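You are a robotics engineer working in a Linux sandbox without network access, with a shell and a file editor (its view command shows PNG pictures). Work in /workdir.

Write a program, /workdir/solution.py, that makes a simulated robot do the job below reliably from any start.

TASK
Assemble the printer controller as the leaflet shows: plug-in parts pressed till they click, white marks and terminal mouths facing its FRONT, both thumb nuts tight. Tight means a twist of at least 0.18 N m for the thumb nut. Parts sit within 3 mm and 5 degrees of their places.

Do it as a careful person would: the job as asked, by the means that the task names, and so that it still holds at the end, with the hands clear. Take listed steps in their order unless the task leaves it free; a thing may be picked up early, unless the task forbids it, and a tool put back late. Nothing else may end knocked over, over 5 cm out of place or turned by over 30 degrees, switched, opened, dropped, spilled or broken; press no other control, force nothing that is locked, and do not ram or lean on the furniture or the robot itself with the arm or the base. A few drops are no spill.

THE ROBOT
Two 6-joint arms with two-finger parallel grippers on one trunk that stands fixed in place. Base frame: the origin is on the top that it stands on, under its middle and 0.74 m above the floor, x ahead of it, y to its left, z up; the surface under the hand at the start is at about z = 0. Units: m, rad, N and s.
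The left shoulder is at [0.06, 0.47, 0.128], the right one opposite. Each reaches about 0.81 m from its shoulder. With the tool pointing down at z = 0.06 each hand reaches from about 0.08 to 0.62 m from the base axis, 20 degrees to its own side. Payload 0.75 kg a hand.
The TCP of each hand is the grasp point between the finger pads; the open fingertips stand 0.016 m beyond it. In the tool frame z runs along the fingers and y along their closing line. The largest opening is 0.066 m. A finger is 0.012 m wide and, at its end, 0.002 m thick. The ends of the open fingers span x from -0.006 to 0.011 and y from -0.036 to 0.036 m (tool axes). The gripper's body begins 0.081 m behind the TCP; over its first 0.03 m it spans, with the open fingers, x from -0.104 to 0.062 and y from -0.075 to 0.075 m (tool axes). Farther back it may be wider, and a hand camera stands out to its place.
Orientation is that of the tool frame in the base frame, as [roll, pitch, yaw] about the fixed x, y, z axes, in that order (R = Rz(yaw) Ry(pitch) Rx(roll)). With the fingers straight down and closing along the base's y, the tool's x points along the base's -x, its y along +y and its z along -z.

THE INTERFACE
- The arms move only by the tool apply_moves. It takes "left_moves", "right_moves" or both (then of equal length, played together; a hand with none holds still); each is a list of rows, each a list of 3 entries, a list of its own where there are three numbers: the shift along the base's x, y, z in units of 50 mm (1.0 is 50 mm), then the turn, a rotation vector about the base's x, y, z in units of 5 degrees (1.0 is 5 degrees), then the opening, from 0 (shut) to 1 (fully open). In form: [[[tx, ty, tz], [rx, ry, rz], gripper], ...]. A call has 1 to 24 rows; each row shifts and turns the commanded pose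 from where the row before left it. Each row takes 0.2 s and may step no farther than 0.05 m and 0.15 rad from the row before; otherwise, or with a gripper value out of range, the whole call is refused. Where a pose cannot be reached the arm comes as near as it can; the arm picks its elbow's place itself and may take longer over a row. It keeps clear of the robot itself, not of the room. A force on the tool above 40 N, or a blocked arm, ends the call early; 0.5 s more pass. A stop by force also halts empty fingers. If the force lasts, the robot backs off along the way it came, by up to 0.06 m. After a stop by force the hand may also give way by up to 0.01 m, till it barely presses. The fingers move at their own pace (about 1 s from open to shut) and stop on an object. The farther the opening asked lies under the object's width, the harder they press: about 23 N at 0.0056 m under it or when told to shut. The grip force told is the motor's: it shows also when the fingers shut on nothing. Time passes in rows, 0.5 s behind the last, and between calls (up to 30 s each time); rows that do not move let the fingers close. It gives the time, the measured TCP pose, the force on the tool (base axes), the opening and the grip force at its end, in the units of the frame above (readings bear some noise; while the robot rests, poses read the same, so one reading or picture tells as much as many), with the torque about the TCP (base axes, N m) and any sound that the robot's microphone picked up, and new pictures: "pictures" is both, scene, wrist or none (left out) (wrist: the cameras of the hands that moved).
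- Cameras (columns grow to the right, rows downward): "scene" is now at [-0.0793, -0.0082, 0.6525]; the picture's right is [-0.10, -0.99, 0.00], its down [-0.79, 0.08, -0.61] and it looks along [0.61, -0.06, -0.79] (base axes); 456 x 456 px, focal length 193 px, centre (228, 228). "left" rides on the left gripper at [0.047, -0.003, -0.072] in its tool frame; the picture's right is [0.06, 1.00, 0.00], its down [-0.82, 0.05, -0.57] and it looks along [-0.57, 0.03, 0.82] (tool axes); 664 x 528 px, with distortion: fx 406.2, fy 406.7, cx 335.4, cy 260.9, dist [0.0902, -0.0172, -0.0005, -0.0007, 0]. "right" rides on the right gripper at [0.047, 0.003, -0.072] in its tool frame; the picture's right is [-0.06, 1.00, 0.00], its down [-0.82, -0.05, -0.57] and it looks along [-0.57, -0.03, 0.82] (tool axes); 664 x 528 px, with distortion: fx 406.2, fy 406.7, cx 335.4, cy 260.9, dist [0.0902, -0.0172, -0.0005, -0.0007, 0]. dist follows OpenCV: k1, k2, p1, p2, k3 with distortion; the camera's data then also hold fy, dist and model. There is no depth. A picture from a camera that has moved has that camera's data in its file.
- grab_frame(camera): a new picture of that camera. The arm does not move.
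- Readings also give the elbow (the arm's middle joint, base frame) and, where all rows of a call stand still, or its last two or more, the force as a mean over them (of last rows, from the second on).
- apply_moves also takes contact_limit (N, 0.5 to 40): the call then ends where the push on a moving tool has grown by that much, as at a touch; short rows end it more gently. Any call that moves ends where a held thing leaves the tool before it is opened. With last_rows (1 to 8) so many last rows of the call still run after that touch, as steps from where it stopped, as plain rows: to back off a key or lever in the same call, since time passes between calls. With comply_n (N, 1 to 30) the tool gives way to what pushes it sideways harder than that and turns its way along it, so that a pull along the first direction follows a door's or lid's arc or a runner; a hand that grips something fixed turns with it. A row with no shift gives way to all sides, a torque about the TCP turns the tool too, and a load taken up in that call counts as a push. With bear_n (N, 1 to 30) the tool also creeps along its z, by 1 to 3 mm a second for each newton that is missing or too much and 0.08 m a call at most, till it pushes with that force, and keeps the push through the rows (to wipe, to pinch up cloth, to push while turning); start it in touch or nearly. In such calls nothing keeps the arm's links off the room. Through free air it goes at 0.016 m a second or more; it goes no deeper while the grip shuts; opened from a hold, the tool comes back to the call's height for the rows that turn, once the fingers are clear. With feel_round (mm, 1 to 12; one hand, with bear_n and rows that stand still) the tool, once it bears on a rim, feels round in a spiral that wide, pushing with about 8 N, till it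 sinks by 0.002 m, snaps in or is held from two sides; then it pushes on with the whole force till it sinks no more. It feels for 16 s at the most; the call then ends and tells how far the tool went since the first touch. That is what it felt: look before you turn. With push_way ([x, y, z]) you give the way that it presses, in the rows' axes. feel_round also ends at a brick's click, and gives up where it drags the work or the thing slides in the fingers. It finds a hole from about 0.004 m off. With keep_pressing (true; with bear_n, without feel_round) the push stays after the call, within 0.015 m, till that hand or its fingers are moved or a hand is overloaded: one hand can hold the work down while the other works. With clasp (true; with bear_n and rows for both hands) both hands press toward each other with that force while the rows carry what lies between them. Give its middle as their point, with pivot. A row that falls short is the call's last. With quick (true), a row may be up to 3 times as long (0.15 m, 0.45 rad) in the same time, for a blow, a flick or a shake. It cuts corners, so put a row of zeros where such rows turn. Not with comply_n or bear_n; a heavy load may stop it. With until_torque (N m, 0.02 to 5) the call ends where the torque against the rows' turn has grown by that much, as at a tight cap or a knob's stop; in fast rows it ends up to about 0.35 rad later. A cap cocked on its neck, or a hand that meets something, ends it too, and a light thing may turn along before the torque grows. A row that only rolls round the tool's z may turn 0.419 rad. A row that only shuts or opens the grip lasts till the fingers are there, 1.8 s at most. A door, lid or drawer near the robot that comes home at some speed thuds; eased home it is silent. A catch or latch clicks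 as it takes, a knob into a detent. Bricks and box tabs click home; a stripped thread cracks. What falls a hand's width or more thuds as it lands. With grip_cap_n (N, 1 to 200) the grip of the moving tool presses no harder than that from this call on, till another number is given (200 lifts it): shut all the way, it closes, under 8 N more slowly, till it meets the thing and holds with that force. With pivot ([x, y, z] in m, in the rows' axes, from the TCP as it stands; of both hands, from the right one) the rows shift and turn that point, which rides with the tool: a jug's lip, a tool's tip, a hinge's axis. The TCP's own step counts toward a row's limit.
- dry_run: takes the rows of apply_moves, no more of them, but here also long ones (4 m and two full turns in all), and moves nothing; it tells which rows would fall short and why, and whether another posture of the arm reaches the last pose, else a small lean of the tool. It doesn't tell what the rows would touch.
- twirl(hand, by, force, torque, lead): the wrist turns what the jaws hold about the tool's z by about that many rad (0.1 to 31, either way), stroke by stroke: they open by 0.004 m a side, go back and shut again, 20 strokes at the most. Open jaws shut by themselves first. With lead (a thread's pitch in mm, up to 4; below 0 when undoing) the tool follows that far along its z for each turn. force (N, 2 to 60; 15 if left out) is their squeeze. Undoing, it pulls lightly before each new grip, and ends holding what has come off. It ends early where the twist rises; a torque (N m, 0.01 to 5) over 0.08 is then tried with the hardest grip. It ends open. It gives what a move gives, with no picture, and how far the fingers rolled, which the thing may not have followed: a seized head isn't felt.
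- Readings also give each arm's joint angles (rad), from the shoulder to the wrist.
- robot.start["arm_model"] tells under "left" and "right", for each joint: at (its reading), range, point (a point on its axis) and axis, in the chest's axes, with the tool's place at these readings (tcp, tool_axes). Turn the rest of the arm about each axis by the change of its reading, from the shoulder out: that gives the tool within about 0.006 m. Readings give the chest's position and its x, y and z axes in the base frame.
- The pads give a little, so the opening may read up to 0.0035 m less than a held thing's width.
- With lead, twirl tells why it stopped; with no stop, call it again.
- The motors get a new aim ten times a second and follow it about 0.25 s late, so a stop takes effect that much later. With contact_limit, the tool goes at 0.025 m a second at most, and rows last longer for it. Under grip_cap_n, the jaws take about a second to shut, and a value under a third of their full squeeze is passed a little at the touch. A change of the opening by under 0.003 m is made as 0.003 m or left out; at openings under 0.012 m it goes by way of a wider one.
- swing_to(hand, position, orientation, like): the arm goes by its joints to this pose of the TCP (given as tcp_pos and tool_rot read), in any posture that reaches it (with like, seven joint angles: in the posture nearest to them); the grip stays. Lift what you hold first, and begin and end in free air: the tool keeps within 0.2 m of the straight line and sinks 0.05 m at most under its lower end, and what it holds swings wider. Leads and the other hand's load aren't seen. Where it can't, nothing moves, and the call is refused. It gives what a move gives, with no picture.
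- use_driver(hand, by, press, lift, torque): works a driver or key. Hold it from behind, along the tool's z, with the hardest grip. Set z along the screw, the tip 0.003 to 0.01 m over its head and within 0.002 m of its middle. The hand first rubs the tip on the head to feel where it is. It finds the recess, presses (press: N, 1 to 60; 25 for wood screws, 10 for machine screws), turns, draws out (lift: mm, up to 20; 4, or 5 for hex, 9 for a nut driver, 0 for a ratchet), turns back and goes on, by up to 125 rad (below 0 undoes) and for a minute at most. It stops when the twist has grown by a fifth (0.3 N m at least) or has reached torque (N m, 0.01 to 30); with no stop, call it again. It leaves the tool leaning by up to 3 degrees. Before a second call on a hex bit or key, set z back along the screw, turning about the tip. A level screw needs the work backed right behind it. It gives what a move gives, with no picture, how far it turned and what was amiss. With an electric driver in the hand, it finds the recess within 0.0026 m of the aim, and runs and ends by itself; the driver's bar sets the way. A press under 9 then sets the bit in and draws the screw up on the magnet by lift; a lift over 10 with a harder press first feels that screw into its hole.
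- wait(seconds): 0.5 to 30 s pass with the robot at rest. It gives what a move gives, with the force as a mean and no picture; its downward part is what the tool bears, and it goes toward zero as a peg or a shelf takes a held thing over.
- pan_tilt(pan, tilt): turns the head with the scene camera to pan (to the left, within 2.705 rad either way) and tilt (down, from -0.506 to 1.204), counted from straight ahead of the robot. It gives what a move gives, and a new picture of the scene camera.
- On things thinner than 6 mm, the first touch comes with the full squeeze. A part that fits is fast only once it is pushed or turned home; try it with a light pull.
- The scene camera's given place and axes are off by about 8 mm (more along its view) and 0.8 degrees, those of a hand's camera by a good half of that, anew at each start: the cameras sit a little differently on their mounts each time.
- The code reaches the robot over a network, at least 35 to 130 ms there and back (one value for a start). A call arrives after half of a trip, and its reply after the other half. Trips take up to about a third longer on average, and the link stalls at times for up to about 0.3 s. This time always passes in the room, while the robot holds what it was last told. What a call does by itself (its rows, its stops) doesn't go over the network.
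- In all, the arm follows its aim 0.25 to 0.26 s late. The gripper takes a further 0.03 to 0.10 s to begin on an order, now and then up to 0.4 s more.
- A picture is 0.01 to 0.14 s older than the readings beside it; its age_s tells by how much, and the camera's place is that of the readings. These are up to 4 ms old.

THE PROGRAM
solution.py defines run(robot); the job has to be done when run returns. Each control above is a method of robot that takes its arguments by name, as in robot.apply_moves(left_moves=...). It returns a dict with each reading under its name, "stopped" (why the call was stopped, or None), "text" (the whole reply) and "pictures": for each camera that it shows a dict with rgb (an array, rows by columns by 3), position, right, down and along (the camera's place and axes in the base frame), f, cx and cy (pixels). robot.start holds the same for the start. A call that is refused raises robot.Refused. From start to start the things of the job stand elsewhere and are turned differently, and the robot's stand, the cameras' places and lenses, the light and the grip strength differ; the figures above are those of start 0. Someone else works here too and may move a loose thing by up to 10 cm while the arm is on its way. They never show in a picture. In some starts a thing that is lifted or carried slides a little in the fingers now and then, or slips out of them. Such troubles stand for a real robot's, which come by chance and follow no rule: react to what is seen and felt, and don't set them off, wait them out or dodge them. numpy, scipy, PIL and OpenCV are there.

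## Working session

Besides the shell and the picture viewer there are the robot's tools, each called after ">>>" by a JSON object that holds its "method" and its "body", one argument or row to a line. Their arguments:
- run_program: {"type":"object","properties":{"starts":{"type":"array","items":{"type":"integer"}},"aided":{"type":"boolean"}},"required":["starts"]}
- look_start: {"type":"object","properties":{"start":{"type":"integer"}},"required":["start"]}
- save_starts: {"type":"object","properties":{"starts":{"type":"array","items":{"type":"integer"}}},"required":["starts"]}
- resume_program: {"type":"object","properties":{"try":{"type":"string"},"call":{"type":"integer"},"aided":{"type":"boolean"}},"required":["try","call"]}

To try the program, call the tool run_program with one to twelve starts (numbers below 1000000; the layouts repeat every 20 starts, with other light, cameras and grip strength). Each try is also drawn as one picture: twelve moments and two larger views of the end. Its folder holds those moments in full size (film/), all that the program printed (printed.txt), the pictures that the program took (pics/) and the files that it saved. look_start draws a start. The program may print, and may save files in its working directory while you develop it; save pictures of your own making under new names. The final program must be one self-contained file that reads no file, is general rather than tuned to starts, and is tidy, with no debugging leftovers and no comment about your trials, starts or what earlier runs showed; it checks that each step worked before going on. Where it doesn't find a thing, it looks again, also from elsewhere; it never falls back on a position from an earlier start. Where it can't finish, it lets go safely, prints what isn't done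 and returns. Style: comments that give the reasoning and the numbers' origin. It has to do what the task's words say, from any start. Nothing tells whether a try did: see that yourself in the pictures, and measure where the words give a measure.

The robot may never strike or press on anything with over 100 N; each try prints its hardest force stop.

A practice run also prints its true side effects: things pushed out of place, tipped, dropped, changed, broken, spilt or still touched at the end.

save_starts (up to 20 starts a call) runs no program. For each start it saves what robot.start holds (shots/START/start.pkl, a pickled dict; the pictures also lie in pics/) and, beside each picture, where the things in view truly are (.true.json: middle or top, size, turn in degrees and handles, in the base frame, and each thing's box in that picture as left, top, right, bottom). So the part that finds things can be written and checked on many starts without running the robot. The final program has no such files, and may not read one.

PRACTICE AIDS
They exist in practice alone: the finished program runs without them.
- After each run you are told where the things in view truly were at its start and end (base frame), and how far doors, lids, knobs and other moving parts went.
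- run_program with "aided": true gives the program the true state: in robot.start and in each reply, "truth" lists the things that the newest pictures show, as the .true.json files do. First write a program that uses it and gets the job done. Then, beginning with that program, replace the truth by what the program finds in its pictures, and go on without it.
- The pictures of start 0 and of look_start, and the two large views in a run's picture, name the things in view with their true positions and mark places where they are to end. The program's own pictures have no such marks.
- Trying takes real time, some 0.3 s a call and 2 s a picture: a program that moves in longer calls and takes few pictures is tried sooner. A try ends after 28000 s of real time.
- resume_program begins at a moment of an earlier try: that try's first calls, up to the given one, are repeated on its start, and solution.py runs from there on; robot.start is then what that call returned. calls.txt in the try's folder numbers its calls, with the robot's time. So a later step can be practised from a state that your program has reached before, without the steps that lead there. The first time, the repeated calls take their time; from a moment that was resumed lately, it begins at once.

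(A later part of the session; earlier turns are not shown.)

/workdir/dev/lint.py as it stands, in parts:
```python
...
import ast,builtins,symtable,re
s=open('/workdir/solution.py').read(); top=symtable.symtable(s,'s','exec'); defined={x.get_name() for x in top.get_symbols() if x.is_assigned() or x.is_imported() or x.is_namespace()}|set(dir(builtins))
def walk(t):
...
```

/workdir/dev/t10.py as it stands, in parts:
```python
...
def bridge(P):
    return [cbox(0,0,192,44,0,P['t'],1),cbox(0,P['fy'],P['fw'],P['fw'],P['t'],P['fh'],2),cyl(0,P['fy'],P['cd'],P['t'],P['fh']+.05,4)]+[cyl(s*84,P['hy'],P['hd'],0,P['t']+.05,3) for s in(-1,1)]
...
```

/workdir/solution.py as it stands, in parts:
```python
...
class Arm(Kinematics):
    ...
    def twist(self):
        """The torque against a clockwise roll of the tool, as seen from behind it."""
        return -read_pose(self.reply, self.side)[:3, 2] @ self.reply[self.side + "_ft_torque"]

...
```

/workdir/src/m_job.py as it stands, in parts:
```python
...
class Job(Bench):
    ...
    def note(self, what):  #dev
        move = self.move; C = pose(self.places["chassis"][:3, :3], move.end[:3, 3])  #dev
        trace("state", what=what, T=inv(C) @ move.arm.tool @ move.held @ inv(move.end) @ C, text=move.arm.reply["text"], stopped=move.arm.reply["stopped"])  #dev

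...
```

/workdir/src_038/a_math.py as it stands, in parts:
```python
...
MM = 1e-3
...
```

```bash
cd /workdir/dev; cat v18.py; cat lib.py | head -40; cat ck.py | head -60; for d in ../runs/038_start*; do echo $d $(wc -l < $d/calls.txt) $(ls $d/pics | wc -l); done; grep -n "" /tmp/mon.txt | awk -F'[: ]' '{print}' | sed -n '1330,1460p' | awk 'NR%6==0'
```

```text
"replay compare with the present code: v18.py run[:from-to]"
from t6 import *
import lib
got=[]
lib.trace=lambda kind,**kw: got.append(kw) if kind=='held' else None
def replay(d,lo=0,hi=1e9,all_=False):
    R=Run(d); arms=as_arms(R); m=None
    for i,t in enumerate(R.tr):
        if t['kind']=='move': mv=t; m=None
        if not lo<=t['n']<=hi: continue
        if t['kind']=='gripped':
            nx=[u for u in R.tr[i+1:] if u['kind'] in('held','move')][:1]
            if not nx or nx[0]['kind']!='held': continue
            a=arms[mv['side']]; m=Move.__new__(Move); m.arm,m.kind,m.held=a,KIND[mv['name']],nx[0]['T0']; a.q=read_joints(R.L[t['n']],a.side); m.memorise(R.shot(t['n'])); h0=m.held
        if t['kind']=='held' and m:
            a.q=read_joints(R.L[t['n']],a.side); a.width=t['width']; m.compare(R.shot(t['n'])); g=got[-1]
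            old,new=((app(T,m.kind.middle)-app(h0,m.kind.middle))[[0,2]]/MM for T in (t['T'],g['T']))
            if all_ or norm(old-new)>1: print(d[-11:],t['n'],m.kind.name[:6],'g',(-a.tool[2,[0,2]]).round(1),'old',old.round(1),'%.2f %.2f'%(t['near'],t['agreed']),'new',new.round(1),'%.2f %.2f'%(g['near'],g['agreed']),flush=True)
for d in sys.argv[1:]:
    for e in sorted(glob.glob('/workdir/runs/'+d+'*')): replay(e)
import os; os.environ['OMP_NUM_THREADS']=os.environ['OPENBLAS_NUM_THREADS']='1'
import glob, pickle, time, sys
for _f in sorted(glob.glob('/workdir/src/*.py')): exec(compile(open(_f).read(),_f,'exec'))
from rec import load, pic, trace, traces
np.set_printoptions(precision=2,suppress=True,linewidth=200)
def save(n,im): cv2.imwrite('/workdir/pics/'+n+'.png',np.ascontiguousarray(im[:,:,::-1]))
def tile(ims,n):
    h=max(i.shape[0] for i in ims); w=max(i.shape[1] for i in ims)
    ims=[np.pad(i,((0,h-i.shape[0]),(0,w-i.shape[1]),(0,0))) for i in ims]; ims+=[np.zeros_like(ims[0])]*(-len(ims)%n)
    return np.vstack([np.hstack(ims[k:k+n]) for k in range(0,len(ims),n)])
def readT(r,h): return pose(Rotation.from_euler('xyz',r[h+'_tool_rot']).as_matrix(),r[h+'_tcp_pos'])
def camT(p):
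    u,_,v=np.linalg.svd(np.array([p['right'],p['down'],p['along']]).T); return pose(u@v,p['position'])
def draw(v,items=(),k=1,gamma=.75,im=None,at=None,half=60):
    "items: (solid,T world); at: crop round this world point"
    o=np.zeros(2); src=v.rgb
    if at is not None:
        o=np.clip(np.round(v.pixels(at)),0,v.size)-half; src=np.pad(src,((half,half),(half,half),(0,0)))[int(o[1])+half:int(o[1])+3*half,int(o[0])+half:int(o[0])+3*half]
    im=cv2.resize((255*(src/255.)**gamma).astype(np.uint8),None,fx=k,fy=k,interpolation=cv2.INTER_CUBIC)
    for S,T in items:
        M=inv(v.T)@T; i,n,m=S.edges(v,M)
        for u in (v.project(app(M,S.points[i]))-o+.5)*k-.5: cv2.circle(im,(int(round(u[0])),int(round(u[1]))),0,(255,255,0),-1)
    return im
def fitcad(make,P,free,sets,reaches=(4,3,3,2,2),step=1.,leeway=(.002,.05),prior=1.):
    "sets: [views,T,args]; poses free, shape shared"
    P=dict(P); nf=len(free)
    for reach in reaches:
        H=np.eye(nf)/prior**2; g=np.zeros(nf); ag=[]; cache={}
        for st in sets:
            A=[];Bm=[];W=[];E=[]; vs,T,args=st[:3]; lw=st[3] if len(st)>3 else leeway
            f=Fit.__new__(Fit); f.T=T; f.pivot=None; pairs=[]
            for v,a in zip(vs,args or [()]*len(vs)):
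                if a not in cache:
                    S=Solid(make(P,*a),step); d=[]
                    for k in free:
                        e=(Solid(make({**P,k:P[k]+.01},*a),1e3).ends-S.ends)/.01; d.append(e[S.edge,0]*(1-S.share[:,None])+e[S.edge,1]*S.share[:,None])
                    cache[a]=S,np.array(d).reshape(nf,-1,3)
                S,d=cache[a]
                if f.pivot is None: f.pivot=app(T,S.middle)
                M=inv(v.T)@T; i,n,m=S.edges(v,M)
import pickle,glob,traceback
ALL=KINDS+[MAIN_BOARD,FAN_BRIDGE]
def checkpoint(b):
    r=b.robot.wait(seconds=.5)
    for a in b.arms.values(): a.note(r)
    d=dict(arms={h:(a.given_mount,a.errors,a.white,a.slack,a.opening,a.aimed) for h,a in b.arms.items()},racks=b.racks,places=b.places,leaflet=b.leaflet,glances=b.glances,
      parts=[(ALL.index(p.kind),p.T,p.merit,p.agreed,p.lead) for p in b.parts],mounted=[(ALL.index(k),T) for k,T in b.mounted],done=[SEATS.index(s) for s in b.done],key=np.r_[r['left_tcp_pos'],r['right_tcp_pos'],r['clock']*1e-4])
    os.makedirs('/workdir/dev/ckpt',exist_ok=True); pickle.dump(d,open('/workdir/dev/ckpt/%d_%d.pkl'%(os.getpid(),r['clock']*10),'wb')); trace('ckpt',done=len(b.done),clock=r['clock'],**{k:d[k] for k in('arms','places','leaflet','parts','mounted')})
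def restore(robot):
    r=robot.start
    if r['clock']<1: return None
    key=np.r_[r['left_tcp_pos'],r['right_tcp_pos'],r['clock']*1e-4]; d=min((pickle.load(open(f,'rb')) for f in glob.glob('/workdir/dev/ckpt/*.pkl')),key=lambda d:norm(d['key']-key)); print('restored',norm(d['key']-key))
    r['pictures']={h:dict(right=X,down=Y,along=Z,position=0*X) for h in SHOULDER}; b=Job(robot)
    for h,(m,e,w,s,o,*R) in d['arms'].items(): a=b.arms[h]; a.aimed=R[0] if R else None; a.given_mount,a.white,a.slack,a.opening=m,w,s,o; a.set_errors(e)
    b.racks=d.get('racks',dict(d['places'])); b.places,b.leaflet,b.glances,b.hints=d['places'],d['leaflet'],d['glances'],[]; b.parts=[Part(ALL[p[0]],*p[1:4]) for p in d['parts']]; b.mounted=[(ALL[k],T) for k,T in d['mounted']]; b.done=[SEATS[k] for k in d['done']]
    trace('ckpt',done=len(b.done),clock=r['clock'],**{k:d[k] for k in('arms','places','leaflet','parts','mounted')}); return b
class Cap(BaseException): pass
def layout(robot):
    d=[norm(np.array(pickle.load(open('/workdir/dev/tcps.pkl','rb'))[k])-robot.start['left_tcp_pos']) for k in range(20)]; return int(np.argmin(d))
def practise(robot,which,stop=True,cap=4500,each=1e9):
    b=restore(robot); robot.cap=(robot.start['clock']+cap,Cap)
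    try:
        if b is None: b=Job(robot); b.prepare(); checkpoint(b)
        for k in which:
            seat=SEATS[k]
            if seat in b.done: continue
            trace('seat',k=k,name=seat.kind.name)
            def choose(kind,t0=robot.clock):
                if robot.clock>t0+each: raise Hopeless('too long')
                return Job.choose(b,kind)
            def check(seat,t0=robot.clock):
                if robot.clock>t0+each+100: raise Hopeless('too long')
                return Job.check(b,seat)
            b.choose,b.check=choose,check
            try: b.fill(seat)
            except Hopeless as e:
                print(k,e); trace('trouble',text='HOPELESS %s'%e)
                if stop or k==0: return
                b.recover()
            checkpoint(b)
        b.finish()
    except Cap: print('capped'); trace('trouble',text='CAPPED')
    except Exception as e:
        print(traceback.format_exc()[-900:]); trace('trouble',text=traceback.format_exc()[-900:])
../runs/038_start41 1679 650
../runs/038_start42 1714 676
../runs/038_start44 1777 718
../runs/038_start45 1646 638
../runs/038_start49 1844 762
../runs/038_start55 1668 890
../runs/038_start57 1643 630
../runs/038_start67 1989 802
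../runs/038_start71 1704 734
../runs/038_start72 1539 640
1335:22:11:07 2096 1890 0.48 262 248 234
1341:22:17:07 2058 1929 0.84 262 241 232
1347:22:23:07 1993 1994 0.24 262 231 213
1353:22:29:07 2001 1985 0.38 262 241 217
1359:22:35:07 2052 1935 0.10 262 248 241
1365:22:41:08 1973 2013 0.02 262 225 204
1371:22:47:08 1940 2046 0.18 262 204 204
1377:22:53:08 1972 2014 0.07 262 226 212
1383:22:59:08 1854 2133 0.09 247 240 238
1389:23:05:08 900 3086 0.11 258 226 198
1395:23:11:09 506 3480 0.00 198 15 15
1401:23:17:09 355 3631 0.00 15 14 3
1407:23:23:09 346 3640 0.00 15 14 3
1413:23:29:09 344 3642 0.00 15 14 3
1419:23:35:09 340 3647 0.01 15 14 3
1425:23:41:09 337 3649 0.00 15 14 3
1431:23:47:10 336 3650 0.08 15 14 3
1437:23:53:10 340 3646 0.00 15 14 3
1443:23:59:10 341 3645 0.00 15 14 3
1449:00:05:10 341 3645 0.09 15 14 3
1455:00:11:10 342 3644 0.00 15 14 3
```

```bash
cd /workdir/dev; cat ../src_038/*.py | grep -v '#dev$' > /tmp/s038.py; sed -i "s#open('/workdir/solution.py')#open(os.environ.get('SOL','/workdir/solution.py'))#; s#        r.pop('truth',None); s.kw=kw#        r.pop('truth',None); s.kw=kw#; s#r=s.nxt(name)\$#r=s.nxt(name)\n            if kw.get('pictures')!=s.kw.get('pictures'): s.stop('diverged')#" rp.py; (SOL=/tmp/s038.py timeout 560 python rp.py 038_start72 > /tmp/a.txt 2>&1 &  SOL=/tmp/s038.py OMP_NUM_THREADS=1 OPENBLAS_NUM_THREADS=1 timeout 560 python rp.py 038_start72 m > /tmp/b.txt 2>&1; wait); tail -14 /tmp/a.txt /tmp/b.txt 2>/dev/null || (tail -n 14 /tmp/a.txt; tail -n 14 /tmp/b.txt)
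```

```text
150 rss 266 cpu 54 real 51
300 rss 267 cpu 70 real 67
450 rss 267 cpu 88 real 85
600 rss 284 cpu 106 real 102
terminal block: the right arm was stopped: out of reach
900 rss 284 cpu 139 real 135
1050 rss 262 cpu 167 real 162
1200 rss 262 cpu 186 real 181
1350 rss 262 cpu 190 real 185
1500 rss 262 cpu 194 real 189
The controller is assembled.
returned 1540 maxrss 384 cpu 213 real 209 threads 4
150 rss 195 cpu 49 real 53
300 rss 196 cpu 64 real 69
450 rss 212 cpu 82 real 87
600 rss 196 cpu 99 real 105
terminal block: the right arm was stopped: out of reach
900 rss 249 cpu 132 real 140
1050 rss 224 cpu 155 real 165
1200 rss 196 cpu 174 real 185
1350 rss 224 cpu 179 real 190
1500 rss 196 cpu 182 real 193
The controller is assembled.
returned 1540 maxrss 346 cpu 203 real 214 threads 1
```

```bash
cd /workdir/dev; python - <<'E'
s=open('rp.py').read()
s=s.replace("            if s.n%150==0:","""            if os.environ.get('CMP') and repr(rnd(kw))!=repr(rnd(s.kw)):
                import traceback; print('first difference at',s.n,name,[f.name for f in traceback.extract_stack()][3:-1]); print(str(rnd(kw))[:300]); print(str(rnd(s.kw))[:300]); s.stop('cmp')
            if s.n%150==0:""").replace("class End(","""def rnd(k): return {a:(np.round(np.array([np.hstack(r) for r in b]),2)+0).tolist() if 'moves' in a else b if isinstance(b,(str,bool)) else np.round(b,2).tolist() for a,b in k.items()}
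class End(""")
open('rp.py','w').write(s)
E
export OMP_NUM_THREADS=1 OPENBLAS_NUM_THREADS=1; (CMP=1 timeout 560 python rp.py 038_start72 m > /tmp/a.txt 2>&1 & CMP=1 timeout 560 python rp.py 038_start45 m > /tmp/b.txt 2>&1; wait); tail -n 5 /tmp/a.txt; tail -n 5 /tmp/b.txt; diff <(cat ../src_038/*.py) <(cat ../src/*.py) | cut -c1-190
```

```text
first difference at 109 apply_moves ['choose', 'find_again', 'close_shots', 'make_way_for', 'park', 'park', 'travel', 'follow', 'send']
{'right_moves': [[0.14, -0.04, 0.11, -0.34, -0.43, 0.3, 1.0], [0.16, -0.02, 0.14, -0.38, -0.45, 0.41, 1.0], [0.23, -0.01, 0.22, -0.52, -0.67, 0.58, 1.0], [0.29, 0.01, 0.31, -0.62, -0.88, 0.7, 1.0], [0.29, 0.06, 0.38, -0.61, -1.0, 0.73, 1.0], [0.25, 0.09, 0.39, -0.51, -0.95, 0.64, 1.0], [0.17, 0.09, 
{'right_moves': [[0.14, -0.04, 0.11, -0.34, -0.43, 0.3, 1.0], [0.17, -0.03, 0.14, -0.38, -0.46, 0.41, 1.0], [0.24, -0.02, 0.22, -0.52, -0.68, 0.58, 1.0], [0.29, 0.01, 0.32, -0.62, -0.9, 0.7, 1.0], [0.3, 0.05, 0.39, -0.62, -1.01, 0.73, 1.0], [0.25, 0.09, 0.4, -0.51, -0.97, 0.64, 1.0], [0.17, 0.09, 0.
cmp 109 maxrss 346 cpu 45 real 46 threads 1
first difference at 106 apply_moves ['choose', 'find_again', 'close_shots', 'make_way_for', 'park', 'park', 'travel', 'follow', 'send']
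{'right_moves': [[-0.03, -0.19, 0.15, 0.14, 0.14, -0.6, 1.0], [-0.01, -0.14, 0.05, 0.1, 0.21, -0.55, 1.0], [-0.02, -0.14, 0.05, 0.11, 0.22, -0.6, 1.0], [-0.02, -0.16, 0.06, 0.12, 0.24, -0.66, 1.0], [-0.03, -0.18, 0.06, 0.13, 0.26, -0.74, 1.0], [-0.03, -0.2, 0.07, 0.14, 0.29, -0.83, 1.0], [-0.04, -0.
{'right_moves': [[-0.03, -0.19, 0.15, 0.13, 0.14, -0.6, 1.0], [-0.01, -0.14, 0.05, 0.1, 0.21, -0.55, 1.0], [-0.02, -0.15, 0.05, 0.11, 0.22, -0.6, 1.0], [-0.02, -0.16, 0.06, 0.12, 0.24, -0.66, 1.0], [-0.03, -0.18, 0.06, 0.13, 0.26, -0.74, 1.0], [-0.03, -0.2, 0.07, 0.14, 0.29, -0.83, 1.0], [-0.04, -0.
cmp 106 maxrss 344 cpu 47 real 47 threads 1
173a174
>     rough (m) is how far the true edges stray from the pieces'.
176,177c177,178
<     def __init__(self, pieces, step=1.0, scenery=()):
<         self.pieces, own_faces = pieces, sum(len(piece[0]) + 2 for piece in pieces)
---
>     def __init__(self, pieces, step=1.0, scenery=(), rough=0.):
>         self.pieces, self.rough, own_faces = pieces, rough, sum(len(piece[0]) + 2 for piece in pieces)
520c521,522
<             self.agreed = np.sum((abs(misses) < 1) & (sure > .2)) / max(self.count, 1)
---
>             close = abs(misses) < np.maximum(1, solid.rough * norm(J[:, :3]))
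>             self.agreed = np.sum(close & (sure > .2)) / max(self.count, 1)
1259c1261
< NUT = Kind("thumb nut", NUT_SHAPE, 2, (DARK,), [(0, 0, 10)], round_=True)
---
> NUT = Kind("thumb nut", NUT_SHAPE, 2, (DARK,), [(0, 0, 10)], round_=True, solid=Solid(NUT_SHAPE, .7, rough=.55 * MM))    # it is fluted
1261c1263
< FAN_BRIDGE = Kind("fan bridge", BRIDGE, 1, (), [(0, 0, 12)], (np.eye(4), HALF_TURN), solid=LANDMARKS["bridge"])
---
> FAN_BRIDGE = Kind("fan bridge", BRIDGE, 1, (), [(0, 0, 12)], solid=LANDMARKS["bridge"])
1571c1573
< def hand_cost(room, tools, widths, gap=0.):
---
> def hand_cost(room, tools, widths, gap=0., flattest=56 * DEG):
1574c1576
<     cost = np.where(lean < 56 * DEG, (lean / (45 * DEG)) ** 2, np.inf)
---
>     cost = np.where(lean < flattest, (lean / (45 * DEG)) ** 2, np.inf)
1671c1673
<         """Update held if the part has moved in the fingers since then; whether it is recognised.
---
>         """Update held if the part has moved in the fingers since then; returns over 1 if it is well recognised.
1700,1702c1702,1703
<         if scores[turn][slide] < .2 and fit.agreed < .55:
<             return False
<         if norm(change[:3]) > .4 * MM or norm(change[3:]) > 1.5 * DEG:
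---
>         sureness = max(scores[turn][slide] / .2, fit.agreed / .55)
>         if sureness > 1 and (norm(change[:3]) > .4 * MM or norm(change[3:]) > 1.5 * DEG):
1704c1705
<         return True
---
>         return sureness
1781a1783,1788
>         self.setbacks = 0                   # in the step now under way
> 
>     @property
>     def strict(self):
>         """A factor on the agreement asked of a fit. It eases with each setback, since blurred pictures never fit well."""
>         return max(1 - .06 * self.setbacks, .7)
1861,1862c1868,1871
<         shots, chassis = [shot.refresh() for shot in shots], self.places["chassis"]
<         self.places["chassis"] = max(chassis, chassis @ HALF_TURN, key=lambda T: brass_at_studs(shots, T))
---
>         shots, chassis, bridge = [shot.refresh() for shot in shots], self.places["chassis"], self.places["bridge"]
>         self.places["chassis"] = chassis = max(chassis, chassis @ HALF_TURN, key=lambda T: brass_at_studs(shots, T))
>         # The bridge's ends are alike: taken as lying the way the chassis does, it need not be swung about.
>         self.places["bridge"] = max(bridge, bridge @ HALF_TURN, key=lambda T: T[:3, 0] @ chassis[:3, 0])
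1970c1979
<         """Find a large thing within 0.13 m and 45 degrees of how it was last seen."""
---
>         """Find a large thing within 0.13 m and a quarter turn of how it was last seen."""
1973,1976c1982,1984
<         steps = grid(*[np.arange(-.13, .131, .004)] * 2, np.arange(-45, 46, 3) * DEG)
<         moves = pose(about(Z, steps[:, 2]), steps * [1, 1, 0])
<         for distance in (.26, .32):
<             shots = self.close_shots(point, 2, distance)
---
>         for distance, turn in ((.26, 45), (.32, 90)):
>             steps = grid(*[np.arange(-.13, .131, .004)] * 2, np.arange(-turn, turn + 1, 3) * DEG)
>             moves, shots = pose(about(Z, steps[:, 2]), steps * [1, 1, 0]), self.close_shots(point, 2, distance)
1986c1994
<             if fit.agreed > .48 and fit.count > 150:
---
>             if fit.agreed > .48 * self.strict and fit.count > 150:
1993c2001
<         room = self.room()
---
>         room = Room([(part.kind.pieces, part.T) for _, _, part in self.hints], self.room())
2024a2033
> PATIENCE = 2700     # s for one seat: enough for three searches of the whole table
2043a2053
>         self.used = False       # whether one was ever left there: if another will not go in, it may have been overlooked
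2051a2062,2065
>     @property
>     def clock(self):
>         return max(arm.reply["clock"] for arm in self.arms.values())
> 
2070c2084
<         if fit.agreed < .35:
---
>         if fit.agreed < .33 * self.strict:
2081,2083c2095,2096
<         if kind in LARGE:       # the bridge fits either way round, so it need not be swung about
<             ways = self.find_again(LARGE[kind]) @ kind.alike
<             return Part(kind, ways[(ways[:, :3, 0] @ self.places["chassis"][:3, 0]).argmax()])
---
>         if kind in LARGE:
>             return Part(kind, self.find_again(LARGE[kind]))
2099,2100c2112,2114
<         # It has to be somewhere: on something of its own colour, little but its edges speaks for it.
<         likely = [part for _, _, part in self.hints if part.kind is kind and part.agreed > .55 and part.worth > .02]
---
>         # It has to be somewhere. On something of its own colour little but its edges speaks for it, in a blur little but its colour.
>         likely = [part for _, _, part in self.hints if part.kind is kind and part.worth > .02
>                   and part.agreed + min(part.worth, .4) / 3 > .55 * self.strict]
2102,2103c2116,2118
<             raise Hopeless(f"no {kind.name} is to be found")
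<         return max(likely, key=lambda part: part.agreed)
---
>             self.offered = self.used
>             raise Trouble(f"no {kind.name} is to be found")
>         return max(likely, key=lambda part: part.agreed + self.urgency(part) / 4)
2118c2133
<         if not move.compare(shot):
---
>         if move.compare(shot) < self.strict:
2139c2154
<         if fit.agreed < .35:
---
>         if fit.agreed < .33 * self.strict:
2172c2187,2190
<         """Of these poses of the part, the one that suits the hand best as it now holds it; None if none will do."""
---
>         """Of these poses of the part, the one that suits the hand best as it now holds it; None if none will do.
> 
>         Less room is asked for than in the plan, which has to allow for a small slide or turn in the fingers.
>         """
2175c2193
<         cost = (hand_cost(self.room(), tools, np.full(len(ends), move.width), RELEASE_GAP) + reach_cost(move.arm, tools)
---
>         cost = (hand_cost(self.room(), tools, np.full(len(ends), move.width), .7 * MM, 62 * DEG) + reach_cost(move.arm, tools)
2183,2184c2201
<             ends = self.racks[LARGE[move.kind]] @ move.kind.alike
<             return ends[self.best_end(ends) or 0]
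---
>             return self.racks[LARGE[move.kind]]
2231c2248
<             held, k = move.held, self.best_end(shifted(place, 2 * MM * Z) @ move.kind.turns)
---
>             held, k = move.held, self.best_end(shifted(place, CATCH * Z) @ move.kind.turns)
2307c2324
<             if not arm.snaps and -2 * CATCH < move.offset[2] < CATCH + MM:
---
>             if not arm.snaps and -2 * CATCH < move.offset[2] < CATCH + MM and norm(move.offset[:2]) < 8 * MM:
2436c2453
<             if fit.agreed > .47 and colour > -5:
---
>             if fit.agreed > .47 * self.strict and colour > -5:
2440c2457,2459
<         return None, place
---
>         # What the hand has heard or felt there makes up for a poor fit.
>         felt = self.snapped if kind in PLUGS else self.tight
>         return part if felt and fit.agreed > .3 and colour > -5 else None, place
2517c2536
<         move = self.move
---
>         move, self.used = self.move, True
2563c2582
<         self.offered = False
---
>         self.offered = self.used
2581,2582c2600,2602
<         self.offered, self.presses, self.tight, self.handled = False, 0, False, []
<         troubled = False
---
>         self.offered = self.used = self.tight = troubled = False
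>         self.presses, self.setbacks, self.handled, self.focus = 0, 0, [], None
>         begun = self.clock
2583a2604,2605
>             if self.clock > begun + PATIENCE:
>                 break
2596c2618
<                 troubled = True
---
>                 troubled, self.setbacks = True, self.setbacks + 1
2608a2631
>                 self.setbacks += 1
```

```bash
cd /workdir/dev; head -c 600 ../runs/038_start72/calls.txt; echo; grep -n '^# -----' ../solution.py; grep -n -A8 '^# -----' ../solution.py | grep '"""\|# [A-Z]' | cut -c1-170 | head -40; sed -n 293,300p ../src/m_job.py | cut -c1-100
```

```text
1 4.4 s apply_moves
2 5.2 s swing_to
3 7.8 s apply_moves
4 8.6 s swing_to
5 9.8 s pan_tilt
6 10.8 s wait
7 10.9 s grab_frame
8 18.6 s apply_moves
9 19.4 s apply_moves
10 21.8 s apply_moves
11 22.6 s apply_moves
12 26.2 s apply_moves
13 27.0 s apply_moves
14 30.6 s apply_moves
15 31.4 s apply_moves
16 36.4 s apply_moves
17 41.4 s apply_moves
18 42.2 s apply_moves
19 45.8 s apply_moves
20 46.6 s apply_moves
21 49.2 s apply_moves
22 50.0 s apply_moves
23 52.4 s apply_moves
24 53.2 s apply_moves
25 57.7 s apply_moves
26 58.5 s swing_to
27 61.8 s apply_moves
28 62.6 s apply_moves
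29 68.0 s apply_mo
15:# ------------------------------------------------------------------ poses
83:# ------------------------------------------------------------- kinematics
132:# ----------------------------------------------------------------- solids
260:# ----------------------------------------------------------------- models
347:# --------------------------------------------------------------- pictures
586:# --------------------------------------------------------------- overview
655:# ------------------------------------------------------------ calibration
796:# -------------------------------------------------------------- obstacles
880:# ------------------------------------------------------------------- arms
1174:# ------------------------------------------------------------ small parts
1524:# ----------------------------------------------------------------- grasps
1762:# ------------------------------------------------------------------ bench
2002:# -------------------------------------------------------------------- job
16-# A pose is a 4 x 4 matrix; most helpers also take stacks of them.
84-# Both arms are the same chain, Rz Ry Ry Rz Ry Rz; lengths and ranges are
88-# The ranges are narrowed by 0.08 rad, and keep away from the straight elbow and the straight wrist.
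133-# Every thing is a union of convex pieces, each of one material. Pieces are
261-# The sizes (mm) are those of the parts' outlines as the cameras see them; rounded
354-    """Brightness, and the tint as red against green and blue against yellow."""
658-    """Where an arm's tool and camera truly are, given the joint angles that it reads.
663-    """
799-    """Points (m) about step mm apart along the pieces' edges and over their faces."""
883-    """A step did not work; it may be tried again."""
887-    """A step did not work in any of the ways tried."""
1177-    """Directions spread evenly over the sphere."""
1526-# A nut is turned about the tool's z, but the pads hold it best about their middle.
1531-    """The ways to hold a kind of part: tool poses in its frame, with width and cost.
1765-    """What is known of the table: the arms' errors, the large things and the small parts."""
2005-    """A part's place: x, y and z in mm from the middle of the board's top.
2008-    """
        return move.offset[2] < inside and norm(move.offset[:2]) < 4.5 * MM

    def note(self, what):  #dev
        move = self.move; C = pose(self.places["chassis"][:3, :3], move.end[:3, 3])  #dev
        trace("state", what=what, T=inv(C) @ move.arm.tool @ move.held @ inv(move.end) @ C, text=mov

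    def turned_about_foot(self, turn):
        return nudge(self.move.arm.tool, np.r_[0, 0, 0, turn], self.move.foot + self.move.offset)
```

```bash
cd /workdir/dev; python - <<'E'
p='/workdir/src/m_job.py'; s=open(p).read()
s=s.replace("* MM\n\n    def note(self, what):  #dev","* MM\n#dev\n    def note(self, what):  #dev"); open(p,'w').write(s)
p='/workdir/src/a_math.py'; s=open(p).read()
if not s.startswith('"""'):
    s='''"""Assemble the printer controller in the leaflet's order.

The head camera finds the chassis, the main board and the fan bridge. The hands' cameras then look
at these from many postures, which tells how far each soft arm truly lies from its readings, and
find the small parts by fitting the edges of their models to the pictures.

Each part is taken, laid down and taken anew if it does not lie the right way up, watched in the
fingers, and felt into its seat. Plugs are pressed till they click, the thumb nuts are turned till
they bear the twist. A look at the seat confirms each step before the next one begins; after a
mishap everything near by is looked at again and the step is repeated.

Units are m, rad, N and s; the models' sizes are in mm.
"""
'''+s; open(p,'w').write(s)
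E
python mk.py final; python lint.py | grep -v "unused local"; awk 'length>140' ../solution.py | wc -l; python - <<'E'
import re
s=open('/workdir/solution.py').read()
print(re.findall(r'\n\n\n    def \w+',s), re.findall(r'trace|note\("|open\(|pickle',s))
E
cp -r ../src ../src_039; cp ../solution.py ../dev/final_039.py
```

```text
2639 lines
1
[] ['trace']
```

```bash
cd /workdir; grep -n "trace" solution.py; awk 'length>140 {print NR": "$0}' solution.py
```

```text
1328:        """White plastic in the shade is no brighter than the kit board, but a trace less blue."""
1702:         worth = np.array(scores) - .012 * norm(self.SLIDES) / MM - np.minimum(.03 * astray / MM, .08) - .004 * abs(self.TURNS)[:, None] / DEG
```

>>> {"method": "run_program", "body": {
  "starts": [106,108,110,109,115,100,103,113,116,118],
  "aided": false
}}

```text
start 106: the program ran to its end; ended at 3211 s after 1697 calls; force stops 0; side effects: none; picture: runs/039_start106/film.png
truly, at the start (base frame, m): controller chassis middle [0.345, 0.0, 0.042], turned -90.0 degrees; main board middle [0.278, 0.25, 0.031], turned -90.0 degrees; bridge pillar middle [0.479, 0.113, 0.026], turned -99.0 degrees; bridge pillar middle [0.342, -0.13, 0.026], turned 153.0 degrees; fan bridge middle [0.425, 0.25, 0.027], turned -90.0 degrees; motor driver middle [0.478, -0.189, 0.02], turned -155.0 degrees; motor driver middle [0.458, -0.012, 0.02], turned -126.0 degrees; motor driver middle [0.521, -0.27, 0.01], turned 156.0 degrees; motor driver middle [0.394, -0.319, 0.02], turned -118.0 degrees; motor driver middle [0.374, -0.367, 0.02], turned 56.0 degrees; network module middle [0.482, -0.101, 0.018], turned 165.0 degrees; terminal block middle [0.108, -0.118, 0.007], turned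 92.0 degrees; terminal block middle [0.066, -0.272, 0.007], turned 0.0 degrees; terminal block middle [0.203, -0.385, 0.007], turned -58.0 degrees; thumb nut middle [0.454, -0.248, 0.017], turned -120.0 degrees; thumb nut middle [0.44, -0.325, 0.017], turned -90.0 degrees
truly, at the end (base frame, m): controller chassis middle [0.343, 0.004, 0.042], turned -90.0 degrees; main board middle [0.342, 0.004, 0.035], turned -91.0 degrees; fan bridge middle [0.382, 0.005, 0.067], turned -90.0 degrees; motor driver middle [0.384, 0.003, 0.036], turned -91.0 degrees; network module middle [0.341, 0.07, 0.036], turned -91.0 degrees; thumb nut middle [0.382, -0.08, 0.07], turned 83.0 degrees; thumb nut middle [0.383, 0.088, 0.07], turned 20.0 degrees
The controller is assembled.

start 108: the program ran to its end; ended at 1758 s after 694 calls; force stops 0; side effects: none; picture: runs/039_start108/film.png
truly, at the start (base frame, m): controller chassis middle [0.345, 0.05, 0.042], turned -90.0 degrees; main board middle [0.278, 0.3, 0.031], turned -90.0 degrees; bridge pillar middle [0.478, 0.065, 0.026], turned 85.0 degrees; bridge pillar middle [0.33, -0.135, 0.026], turned 7.0 degrees; fan bridge middle [0.425, 0.3, 0.027], turned -90.0 degrees; motor driver middle [0.44, -0.125, 0.02], turned -22.0 degrees; motor driver middle [0.344, -0.093, 0.02], turned -177.0 degrees; motor driver middle [0.305, -0.174, 0.02], turned -44.0 degrees; motor driver middle [0.331, -0.266, 0.02], turned -14.0 degrees; motor driver middle [0.518, -0.227, 0.01], turned -25.0 degrees; network module middle [0.449, -0.065, 0.018], turned -146.0 degrees; flat fuse middle [0.289, -0.34, 0.003], turned -110.0 degrees; flat fuse middle [0.483, -0.285, 0.012], turned -84.0 degrees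; terminal block middle [0.11, -0.036, 0.007], turned 3.0 degrees; terminal block middle [0.203, -0.283, 0.016], turned 0.0 degrees; terminal block middle [0.181, -0.204, 0.011], turned -127.0 degrees
truly, at the end (base frame, m): controller chassis middle [0.345, 0.05, 0.042], turned -90.0 degrees; main board middle [0.214, 0.066, 0.023], turned -92.0 degrees; bridge pillar middle [0.478, 0.065, 0.026], turned 85.0 degrees; bridge pillar middle [0.33, -0.135, 0.026], turned 7.0 degrees; fan bridge middle [0.425, 0.3, 0.027], turned -90.0 degrees; motor driver middle [0.44, -0.125, 0.02], turned -22.0 degrees; motor driver middle [0.344, -0.093, 0.02], turned -177.0 degrees; motor driver middle [0.305, -0.174, 0.02], turned -44.0 degrees; motor driver middle [0.331, -0.266, 0.02], turned -14.0 degrees; motor driver middle [0.518, -0.227, 0.01], turned -25.0 degrees; network module middle [0.449, -0.065, 0.018], turned -146.0 degrees; flat fuse middle [0.289, -0.34, 0.003], turned -110.0 degrees; terminal block middle [0.11, -0.036, 0.007], turned 3.0 degrees; terminal block middle [0.203, -0.283, 0.016], turned 0.0 degrees; terminal block middle [0.181, -0.204, 0.011], turned -128.0 degrees; terminal block middle [0.064, -0.231, 0.007], turned -168.0 degrees
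main board: the main board is not where it was
main board: the main board is not where it was
main board: the main board is not where it was
main board: the main board is not where it was
main board: the fingers missed the main board
main board: the main board is not where it was
main board: the fingers missed the main board
main board: the fingers missed the main board
main board: the fingers missed the main board
main board: the fingers missed the main board
main board: the main board is not where it was
main board: the main board is not where it was
main board: the main board is not in its seat
main board: the board is not in sight
main board: the board is not in sight
main board: the main board is not where it was
main board: the chassis is not where it was
main board: the chassis is not where it was
main board: the main board is not in its seat
main board: the main board is not where it was
main board: the board is not in sight
main board: the chassis is not where it was
main board: the main board is not in its seat
main board: the fingers missed the main board
main board: the fingers missed the main board
main board: the fingers missed the main board
main board: the fingers missed the main board
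Given up: the main board could not be seated.
Not done: main board, motor driver, motor driver, motor driver, motor driver, motor driver, red fuse, blue fuse, network module, terminal block, terminal block, terminal block, terminal block, pillar, pillar, fan bridge, thumb nut, thumb nut

start 110: the program ran to its end; ended at 3121 s after 1634 calls; force stops 0; side effects: none; picture: runs/039_start110/film.png
truly, at the start (base frame, m): controller chassis middle [0.345, 0.0, 0.042], turned -90.0 degrees; main board middle [0.278, 0.25, 0.031], turned -90.0 degrees; bridge pillar middle [0.506, 0.091, 0.016], turned -98.0 degrees; bridge pillar middle [0.295, -0.195, 0.026], turned 105.0 degrees; fan bridge middle [0.425, 0.25, 0.027], turned -90.0 degrees; motor driver middle [0.321, -0.152, 0.021], turned -169.0 degrees; motor driver middle [0.454, -0.159, 0.022], turned -116.0 degrees; motor driver middle [0.294, -0.343, 0.02], turned -21.0 degrees; motor driver middle [0.347, -0.326, 0.021], turned 0.0 degrees; motor driver middle [0.476, -0.369, 0.02], turned 20.0 degrees; network module middle [0.476, -0.218, 0.018], turned -178.0 degrees; flat fuse middle [0.303, -0.273, 0.012], turned -115.0 degrees; flat fuse middle [0.367, -0.371, 0.012], turned -88.0 degrees; terminal block middle [0.251, -0.131, 0.016], turned 69.0 degrees; terminal block middle [0.217, -0.356, 0.016], turned -107.0 degrees; terminal block middle [0.149, -0.246, 0.007], turned -137.0 degrees
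truly, at the end (base frame, m): controller chassis middle [0.346, 0.003, 0.042], turned -91.0 degrees; main board middle [0.346, 0.003, 0.035], turned -91.0 degrees; fan bridge middle [0.386, 0.003, 0.067], turned -91.0 degrees; network module middle [0.345, 0.069, 0.035], turned -91.0 degrees; terminal block middle [0.301, -0.015, 0.037], turned -91.0 degrees; terminal block middle [0.301, -0.051, 0.037], turned -91.0 degrees; terminal block middle [0.302, 0.021, 0.037], turned -91.0 degrees; thumb nut middle [0.387, 0.086, 0.07], turned 94.0 degrees; thumb nut middle [0.384, -0.081, 0.07], turned -8.0 degrees
The controller is assembled.

start 109: the program ran to its end; ended at 3284 s after 1682 calls; force stops 0; side effects: none; picture: runs/039_start109/film.png
truly, at the start (base frame, m): controller chassis middle [0.345, 0.0, 0.042], turned -90.0 degrees; main board middle [0.278, 0.25, 0.031], turned -90.0 degrees; bridge pillar middle [0.472, 0.122, 0.026], turned 94.0 degrees; bridge pillar middle [0.486, -0.048, 0.026], turned 138.0 degrees; fan bridge middle [0.425, 0.25, 0.027], turned -90.0 degrees; motor driver middle [0.346, -0.143, 0.021], turned 149.0 degrees; motor driver middle [0.336, -0.216, 0.02], turned 175.0 degrees; motor driver middle [0.355, -0.363, 0.02], turned -103.0 degrees; motor driver middle [0.433, -0.355, 0.02], turned -161.0 degrees; motor driver middle [0.512, -0.324, 0.013], turned -63.0 degrees; network module middle [0.295, -0.138, 0.018], turned -113.0 degrees; flat fuse middle [0.315, -0.273, 0.012], turned 119.0 degrees; flat fuse middle [0.395, -0.373, 0.01], turned -90.0 degrees; terminal block middle [0.236, -0.132, 0.016], turned 132.0 degrees; terminal block middle [0.204, -0.288, 0.016], turned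 87.0 degrees; terminal block middle [0.065, -0.271, 0.007], turned -61.0 degrees
truly, at the end (base frame, m): controller chassis middle [0.344, 0.004, 0.042], turned -90.0 degrees; main board middle [0.343, 0.003, 0.035], turned -90.0 degrees; fan bridge middle [0.384, 0.004, 0.067], turned -90.0 degrees; network module middle [0.341, 0.069, 0.035], turned -91.0 degrees; terminal block middle [0.299, 0.057, 0.037], turned -90.0 degrees; terminal block middle [0.299, 0.021, 0.037], turned -90.0 degrees; terminal block middle [0.299, -0.051, 0.037], turned -90.0 degrees; thumb nut middle [0.384, -0.08, 0.07], turned -148.0 degrees; thumb nut middle [0.384, 0.088, 0.07], turned -134.0 degrees
motor driver: the motor driver cannot be seated as it is held
The controller is assembled.

start 115: the program ran to its end; ended at 3832 s after 1914 calls; force stops 0; side effects: none; picture: runs/039_start115/film.png
truly, at the start (base frame, m): controller chassis middle [0.345, 0.05, 0.042], turned -90.0 degrees; main board middle [0.278, 0.3, 0.031], turned -90.0 degrees; bridge pillar middle [0.472, 0.136, 0.026], turned 156.0 degrees; bridge pillar middle [0.475, -0.157, 0.026], turned 170.0 degrees; fan bridge middle [0.425, 0.3, 0.027], turned -90.0 degrees; motor driver middle [0.46, 0.019, 0.02], turned -147.0 degrees; motor driver middle [0.432, -0.112, 0.022], turned 102.0 degrees; motor driver middle [0.291, -0.343, 0.013], turned -176.0 degrees; motor driver middle [0.445, -0.317, 0.02], turned 132.0 degrees; motor driver middle [0.318, -0.217, 0.02], turned -93.0 degrees; network module middle [0.453, 0.09, 0.018], turned 112.0 degrees; flat fuse middle [0.329, -0.283, 0.012], turned 42.0 degrees; flat fuse middle [0.391, -0.33, 0.003], turned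 0.0 degrees; terminal block middle [0.136, -0.091, 0.007], turned 175.0 degrees; terminal block middle [0.119, -0.161, 0.007], turned 81.0 degrees; terminal block middle [0.215, -0.196, 0.016], turned 54.0 degrees
truly, at the end (base frame, m): controller chassis middle [0.344, 0.05, 0.042], turned -91.0 degrees; main board middle [0.344, 0.05, 0.035], turned -91.0 degrees; bridge pillar middle [0.385, 0.133, 0.042], turned 52.0 degrees; fan bridge middle [0.384, 0.049, 0.067], turned -90.0 degrees; network module middle [0.343, 0.116, 0.035], turned -90.0 degrees; flat fuse middle [0.342, 0.004, 0.036], turned 88.0 degrees; flat fuse middle [0.341, -0.024, 0.036], turned -91.0 degrees; terminal block middle [0.3, 0.032, 0.037], turned -91.0 degrees; terminal block middle [0.301, 0.104, 0.037], turned -91.0 degrees; terminal block middle [0.3, 0.068, 0.037], turned -91.0 degrees; thumb nut middle [0.385, 0.133, 0.07], turned 173.0 degrees; thumb nut middle [0.383, -0.035, 0.07], turned 25.0 degrees
blue fuse: the right arm was stopped: stopped in row 8 (right hand): the held thing left the tool; the commanded pose is now the measured one
blue fuse: the blue fuse is not in its seat
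blue fuse: the blue fuse cannot be seated as it is held
blue fuse: the blue fuse is not in its seat
The controller is assembled.

start 100: the program ran to its end; ended at 4355 s after 2062 calls; force stops 1, the hardest at 40 N; side effects: none; picture: runs/039_start100/film.png
truly, at the start (base frame, m): controller chassis middle [0.402, -0.023, 0.042], turned -84.0 degrees; main board middle [0.278, 0.2, 0.031], turned -90.0 degrees; bridge pillar middle [0.475, -0.21, 0.026], turned -94.0 degrees; fan bridge middle [0.425, 0.2, 0.027], turned -90.0 degrees; motor driver middle [0.4, -0.249, 0.02], turned 34.0 degrees; motor driver middle [0.366, -0.165, 0.02], turned 71.0 degrees; motor driver middle [0.37, -0.297, 0.022], turned -90.0 degrees; motor driver middle [0.297, -0.415, 0.02], turned 73.0 degrees; network module middle [0.305, -0.225, 0.021], turned -90.0 degrees; flat fuse middle [0.487, -0.336, 0.012], turned 27.0 degrees; flat fuse middle [0.466, -0.276, 0.012], turned 138.0 degrees; terminal block middle [0.138, -0.182, 0.007], turned 163.0 degrees; terminal block middle [0.128, -0.32, 0.007], turned -104.0 degrees; thumb nut middle [0.44, -0.315, 0.017], turned -90.0 degrees; thumb nut middle [0.44, -0.375, 0.017], turned -90.0 degrees; controller leaflet middle [0.614, -0.068, 0.133], turned -88.0 degrees
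truly, at the end (base frame, m): controller chassis middle [0.419, -0.034, 0.042], turned -91.0 degrees; main board middle [0.418, -0.035, 0.035], turned -91.0 degrees; bridge pillar middle [0.461, 0.049, 0.042], turned -125.0 degrees; fan bridge middle [0.46, -0.036, 0.067], turned -91.0 degrees; network module middle [0.417, 0.031, 0.035], turned -92.0 degrees; flat fuse middle [0.415, -0.081, 0.036], turned -91.0 degrees; flat fuse middle [0.415, -0.109, 0.036], turned -92.0 degrees; terminal block middle [0.374, -0.052, 0.037], turned -91.0 degrees; terminal block middle [0.374, -0.016, 0.037], turned -91.0 degrees; terminal block middle [0.373, -0.088, 0.037], turned -91.0 degrees; thumb nut middle [0.441, -0.314, 0.017], turned -90.0 degrees; thumb nut middle [0.461, 0.049, 0.072], turned -1.0 degrees
motor driver: the motor driver cannot be seated as it is held
thumb nut: the fingers missed the thumb nut
thumb nut: there is no way to take the thumb nut
thumb nut: there is no way to take the thumb nut
thumb nut: there is no way to take the thumb nut
thumb nut: there is no way to take the thumb nut
thumb nut: there is no way to take the thumb nut
thumb nut: there is no way to take the thumb nut
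thumb nut: there is no way to take the thumb nut
thumb nut: there is no way to take the thumb nut
thumb nut: there is no way to take the thumb nut
thumb nut: there is no way to take the thumb nut
thumb nut: there is no way to take the thumb nut
thumb nut: there is no way to take the thumb nut
thumb nut: there is no way to take the thumb nut
thumb nut: there is no way to take the thumb nut
thumb nut: there is no way to take the thumb nut
thumb nut: there is no way to take the thumb nut
thumb nut: there is no way to take the thumb nut
thumb nut: there is no way to take the thumb nut
thumb nut: there is no way to take the thumb nut
thumb nut: there is no way to take the thumb nut
thumb nut: there is no way to take the thumb nut
thumb nut: there is no way to take the thumb nut
thumb nut: there is no way to take the thumb nut
thumb nut: there is no way to take the thumb nut
thumb nut: there is no way to take the thumb nut
thumb nut: there is no way to take the thumb nut
thumb nut: there is no way to take the thumb nut
thumb nut: there is no way to take the thumb nut
Given up: the thumb nut could not be seated.
Not done: thumb nut, thumb nut

start 103: the program ran to its end; ended at 3394 s after 1739 calls; force stops 0; side effects: none; picture: runs/039_start103/film.png
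truly, at the start (base frame, m): controller chassis middle [0.349, 0.0, 0.042], turned -90.0 degrees; main board middle [0.282, 0.25, 0.031], turned -90.0 degrees; bridge pillar middle [0.414, -0.164, 0.026], turned 178.0 degrees; bridge pillar middle [0.345, -0.139, 0.026], turned 136.0 degrees; fan bridge middle [0.429, 0.25, 0.027], turned -90.0 degrees; motor driver middle [0.457, -0.114, 0.02], turned -112.0 degrees; motor driver middle [0.396, -0.21, 0.021], turned -178.0 degrees; motor driver middle [0.332, -0.322, 0.02], turned 69.0 degrees; motor driver middle [0.407, -0.31, 0.02], turned 14.0 degrees; motor driver middle [0.489, -0.347, 0.02], turned -144.0 degrees; network module middle [0.309, -0.175, 0.021], turned -90.0 degrees; flat fuse middle [0.339, -0.248, 0.012], turned 35.0 degrees; terminal block middle [0.248, -0.138, 0.016], turned 82.0 degrees; terminal block middle [0.219, -0.361, 0.016], turned -44.0 degrees; terminal block middle [0.155, -0.282, 0.007], turned -18.0 degrees; terminal block middle [0.256, -0.334, 0.016], turned -76.0 degrees
truly, at the end (base frame, m): controller chassis middle [0.348, 0.004, 0.042], turned -90.0 degrees; main board middle [0.347, 0.004, 0.035], turned -90.0 degrees; bridge pillar middle [0.387, 0.088, 0.042], turned -160.0 degrees; fan bridge middle [0.388, 0.004, 0.067], turned -90.0 degrees; network module middle [0.345, 0.07, 0.036], turned -89.0 degrees; terminal block middle [0.303, 0.058, 0.037], turned -90.0 degrees; terminal block middle [0.303, 0.022, 0.037], turned -90.0 degrees; terminal block middle [0.303, -0.014, 0.037], turned -90.0 degrees; thumb nut middle [0.387, 0.088, 0.07], turned -61.0 degrees; thumb nut middle [0.388, -0.08, 0.07], turned -3.0 degrees
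The controller is assembled.

start 113: the program ran to its end; ended at 2978 s after 1538 calls; force stops 2, the hardest at 40 N; side effects: none; picture: runs/039_start113/film.png
truly, at the start (base frame, m): controller chassis middle [0.358, -0.008, 0.042], turned 79.0 degrees; main board middle [0.228, 0.25, 0.031], turned -90.0 degrees; bridge pillar middle [0.39, -0.16, 0.026], turned -90.0 degrees; bridge pillar middle [0.398, -0.205, 0.026], turned -36.0 degrees; fan bridge middle [0.375, 0.25, 0.027], turned -90.0 degrees; motor driver middle [0.355, -0.162, 0.02], turned -88.0 degrees; motor driver middle [0.278, -0.316, 0.02], turned -109.0 degrees; motor driver middle [0.32, -0.293, 0.022], turned -90.0 degrees; motor driver middle [0.391, -0.368, 0.02], turned 161.0 degrees; network module middle [0.278, -0.172, 0.019], turned 1.0 degrees; flat fuse middle [0.353, -0.383, 0.003], turned 58.0 degrees; terminal block middle [0.146, -0.157, 0.016], turned 89.0 degrees; terminal block middle [0.177, -0.336, 0.016], turned -137.0 degrees; terminal block middle [0.092, -0.215, 0.007], turned 159.0 degrees; terminal block middle [0.019, -0.324, 0.007], turned 171.0 degrees; thumb nut middle [0.39, -0.265, 0.017], turned -90.0 degrees
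truly, at the end (base frame, m): controller chassis middle [0.358, -0.007, 0.042], turned 79.0 degrees; main board middle [0.358, -0.007, 0.035], turned 80.0 degrees; bridge pillar middle [0.335, 0.083, 0.042], turned -141.0 degrees; fan bridge middle [0.319, -0.001, 0.067], turned -101.0 degrees; motor driver middle [0.307, -0.053, 0.037], turned 79.0 degrees; network module middle [0.348, -0.072, 0.035], turned 80.0 degrees; flat fuse middle [0.369, 0.038, 0.036], turned -101.0 degrees; flat fuse middle [0.374, 0.065, 0.036], turned 80.0 degrees; terminal block middle [0.411, 0.038, 0.037], turned 80.0 degrees; terminal block middle [0.398, -0.033, 0.037], turned 80.0 degrees; terminal block middle [0.391, -0.068, 0.037], turned 79.0 degrees; thumb nut middle [0.334, 0.083, 0.07], turned 179.0 degrees; thumb nut middle [0.303, -0.083, 0.07], turned 19.0 degrees
The controller is assembled.

start 116: the program ran to its end; ended at 4369 s after 2163 calls; force stops 3, the hardest at 43 N; side effects: none; picture: runs/039_start116/film.png
truly, at the start (base frame, m): controller chassis middle [0.345, 0.0, 0.042], turned -90.0 degrees; main board middle [0.278, 0.25, 0.031], turned -90.0 degrees; bridge pillar middle [0.507, -0.009, 0.013], turned -49.0 degrees; fan bridge middle [0.425, 0.25, 0.027], turned -90.0 degrees; motor driver middle [0.467, 0.042, 0.02], turned 74.0 degrees; motor driver middle [0.337, -0.181, 0.02], turned 20.0 degrees; motor driver middle [0.316, -0.275, 0.02], turned 111.0 degrees; motor driver middle [0.505, -0.28, 0.013], turned -74.0 degrees; motor driver middle [0.37, -0.339, 0.022], turned -90.0 degrees; network module middle [0.477, -0.159, 0.018], turned 52.0 degrees; flat fuse middle [0.32, -0.381, 0.003], turned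 -161.0 degrees; terminal block middle [0.199, -0.194, 0.016], turned -179.0 degrees; terminal block middle [0.247, -0.389, 0.007], turned 161.0 degrees; terminal block middle [0.239, -0.339, 0.016], turned 138.0 degrees; terminal block middle [0.178, -0.325, 0.011], turned -147.0 degrees; thumb nut middle [0.44, -0.265, 0.017], turned -90.0 degrees
truly, at the end (base frame, m): controller chassis middle [0.345, 0.0, 0.042], turned -91.0 degrees; main board middle [0.345, -0.001, 0.035], turned -91.0 degrees; bridge pillar middle [0.387, 0.083, 0.042], turned -126.0 degrees; fan bridge middle [0.385, -0.001, 0.067], turned -91.0 degrees; network module middle [0.344, 0.065, 0.035], turned -91.0 degrees; flat fuse middle [0.343, -0.047, 0.037], turned 89.0 degrees; terminal block middle [0.301, 0.018, 0.037], turned -91.0 degrees; terminal block middle [0.3, -0.054, 0.037], turned -91.0 degrees; terminal block middle [0.302, 0.054, 0.037], turned -91.0 degrees; terminal block middle [0.301, -0.018, 0.037], turned -91.0 degrees; thumb nut middle [0.386, 0.083, 0.07], turned -69.0 degrees; thumb nut middle [0.384, -0.085, 0.07], turned 27.0 degrees
motor driver: the fingers missed the motor driver
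red fuse: the red fuse is not where it was
network module: the network module is not where it was
network module: the network module is not where it was
terminal block: the terminal block is not where it was
thumb nut: the thumb nut is not where it was
thumb nut: the thumb nut is not where it was
thumb nut: the thumb nut is not where it was
thumb nut: the thumb nut is not where it was
thumb nut: the thumb nut is not where it was
The controller is assembled.

start 118: the program ran to its end; ended at 3222 s after 1714 calls; force stops 2, the hardest at 40 N; side effects: none; picture: runs/039_start118/film.png
truly, at the start (base frame, m): controller chassis middle [0.345, 0.0, 0.042], turned -90.0 degrees; main board middle [0.278, 0.25, 0.031], turned -90.0 degrees; bridge pillar middle [0.464, 0.029, 0.026], turned -133.0 degrees; bridge pillar middle [0.479, -0.168, 0.026], turned -177.0 degrees; fan bridge middle [0.425, 0.25, 0.027], turned -90.0 degrees; motor driver middle [0.315, -0.212, 0.02], turned -105.0 degrees; motor driver middle [0.37, -0.201, 0.022], turned -90.0 degrees; motor driver middle [0.37, -0.247, 0.022], turned -90.0 degrees; motor driver middle [0.331, -0.317, 0.02], turned -77.0 degrees; motor driver middle [0.512, -0.269, 0.013], turned -117.0 degrees; network module middle [0.305, -0.175, 0.021], turned -90.0 degrees; flat fuse middle [0.363, -0.387, 0.003], turned -17.0 degrees; flat fuse middle [0.465, -0.326, 0.012], turned 112.0 degrees; terminal block middle [0.206, -0.184, 0.016], turned 118.0 degrees; terminal block middle [0.103, -0.279, 0.007], turned -175.0 degrees; terminal block middle [0.244, -0.287, 0.016], turned 58.0 degrees
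truly, at the end (base frame, m): controller chassis middle [0.344, 0.007, 0.042], turned -88.0 degrees; main board middle [0.344, 0.007, 0.035], turned -88.0 degrees; fan bridge middle [0.384, 0.009, 0.067], turned -88.0 degrees; network module middle [0.339, 0.072, 0.036], turned -88.0 degrees; terminal block middle [0.298, 0.059, 0.037], turned -88.0 degrees; terminal block middle [0.302, -0.049, 0.037], turned -88.0 degrees; terminal block middle [0.299, 0.023, 0.037], turned -88.0 degrees; terminal block middle [0.3, -0.013, 0.037], turned -88.0 degrees; thumb nut middle [0.387, -0.075, 0.07], turned -73.0 degrees; thumb nut middle [0.381, 0.093, 0.07], turned 177.0 degrees
motor driver: the motor driver cannot be seated as it is held
terminal block: the terminal block is not where it was
The controller is assembled.
```

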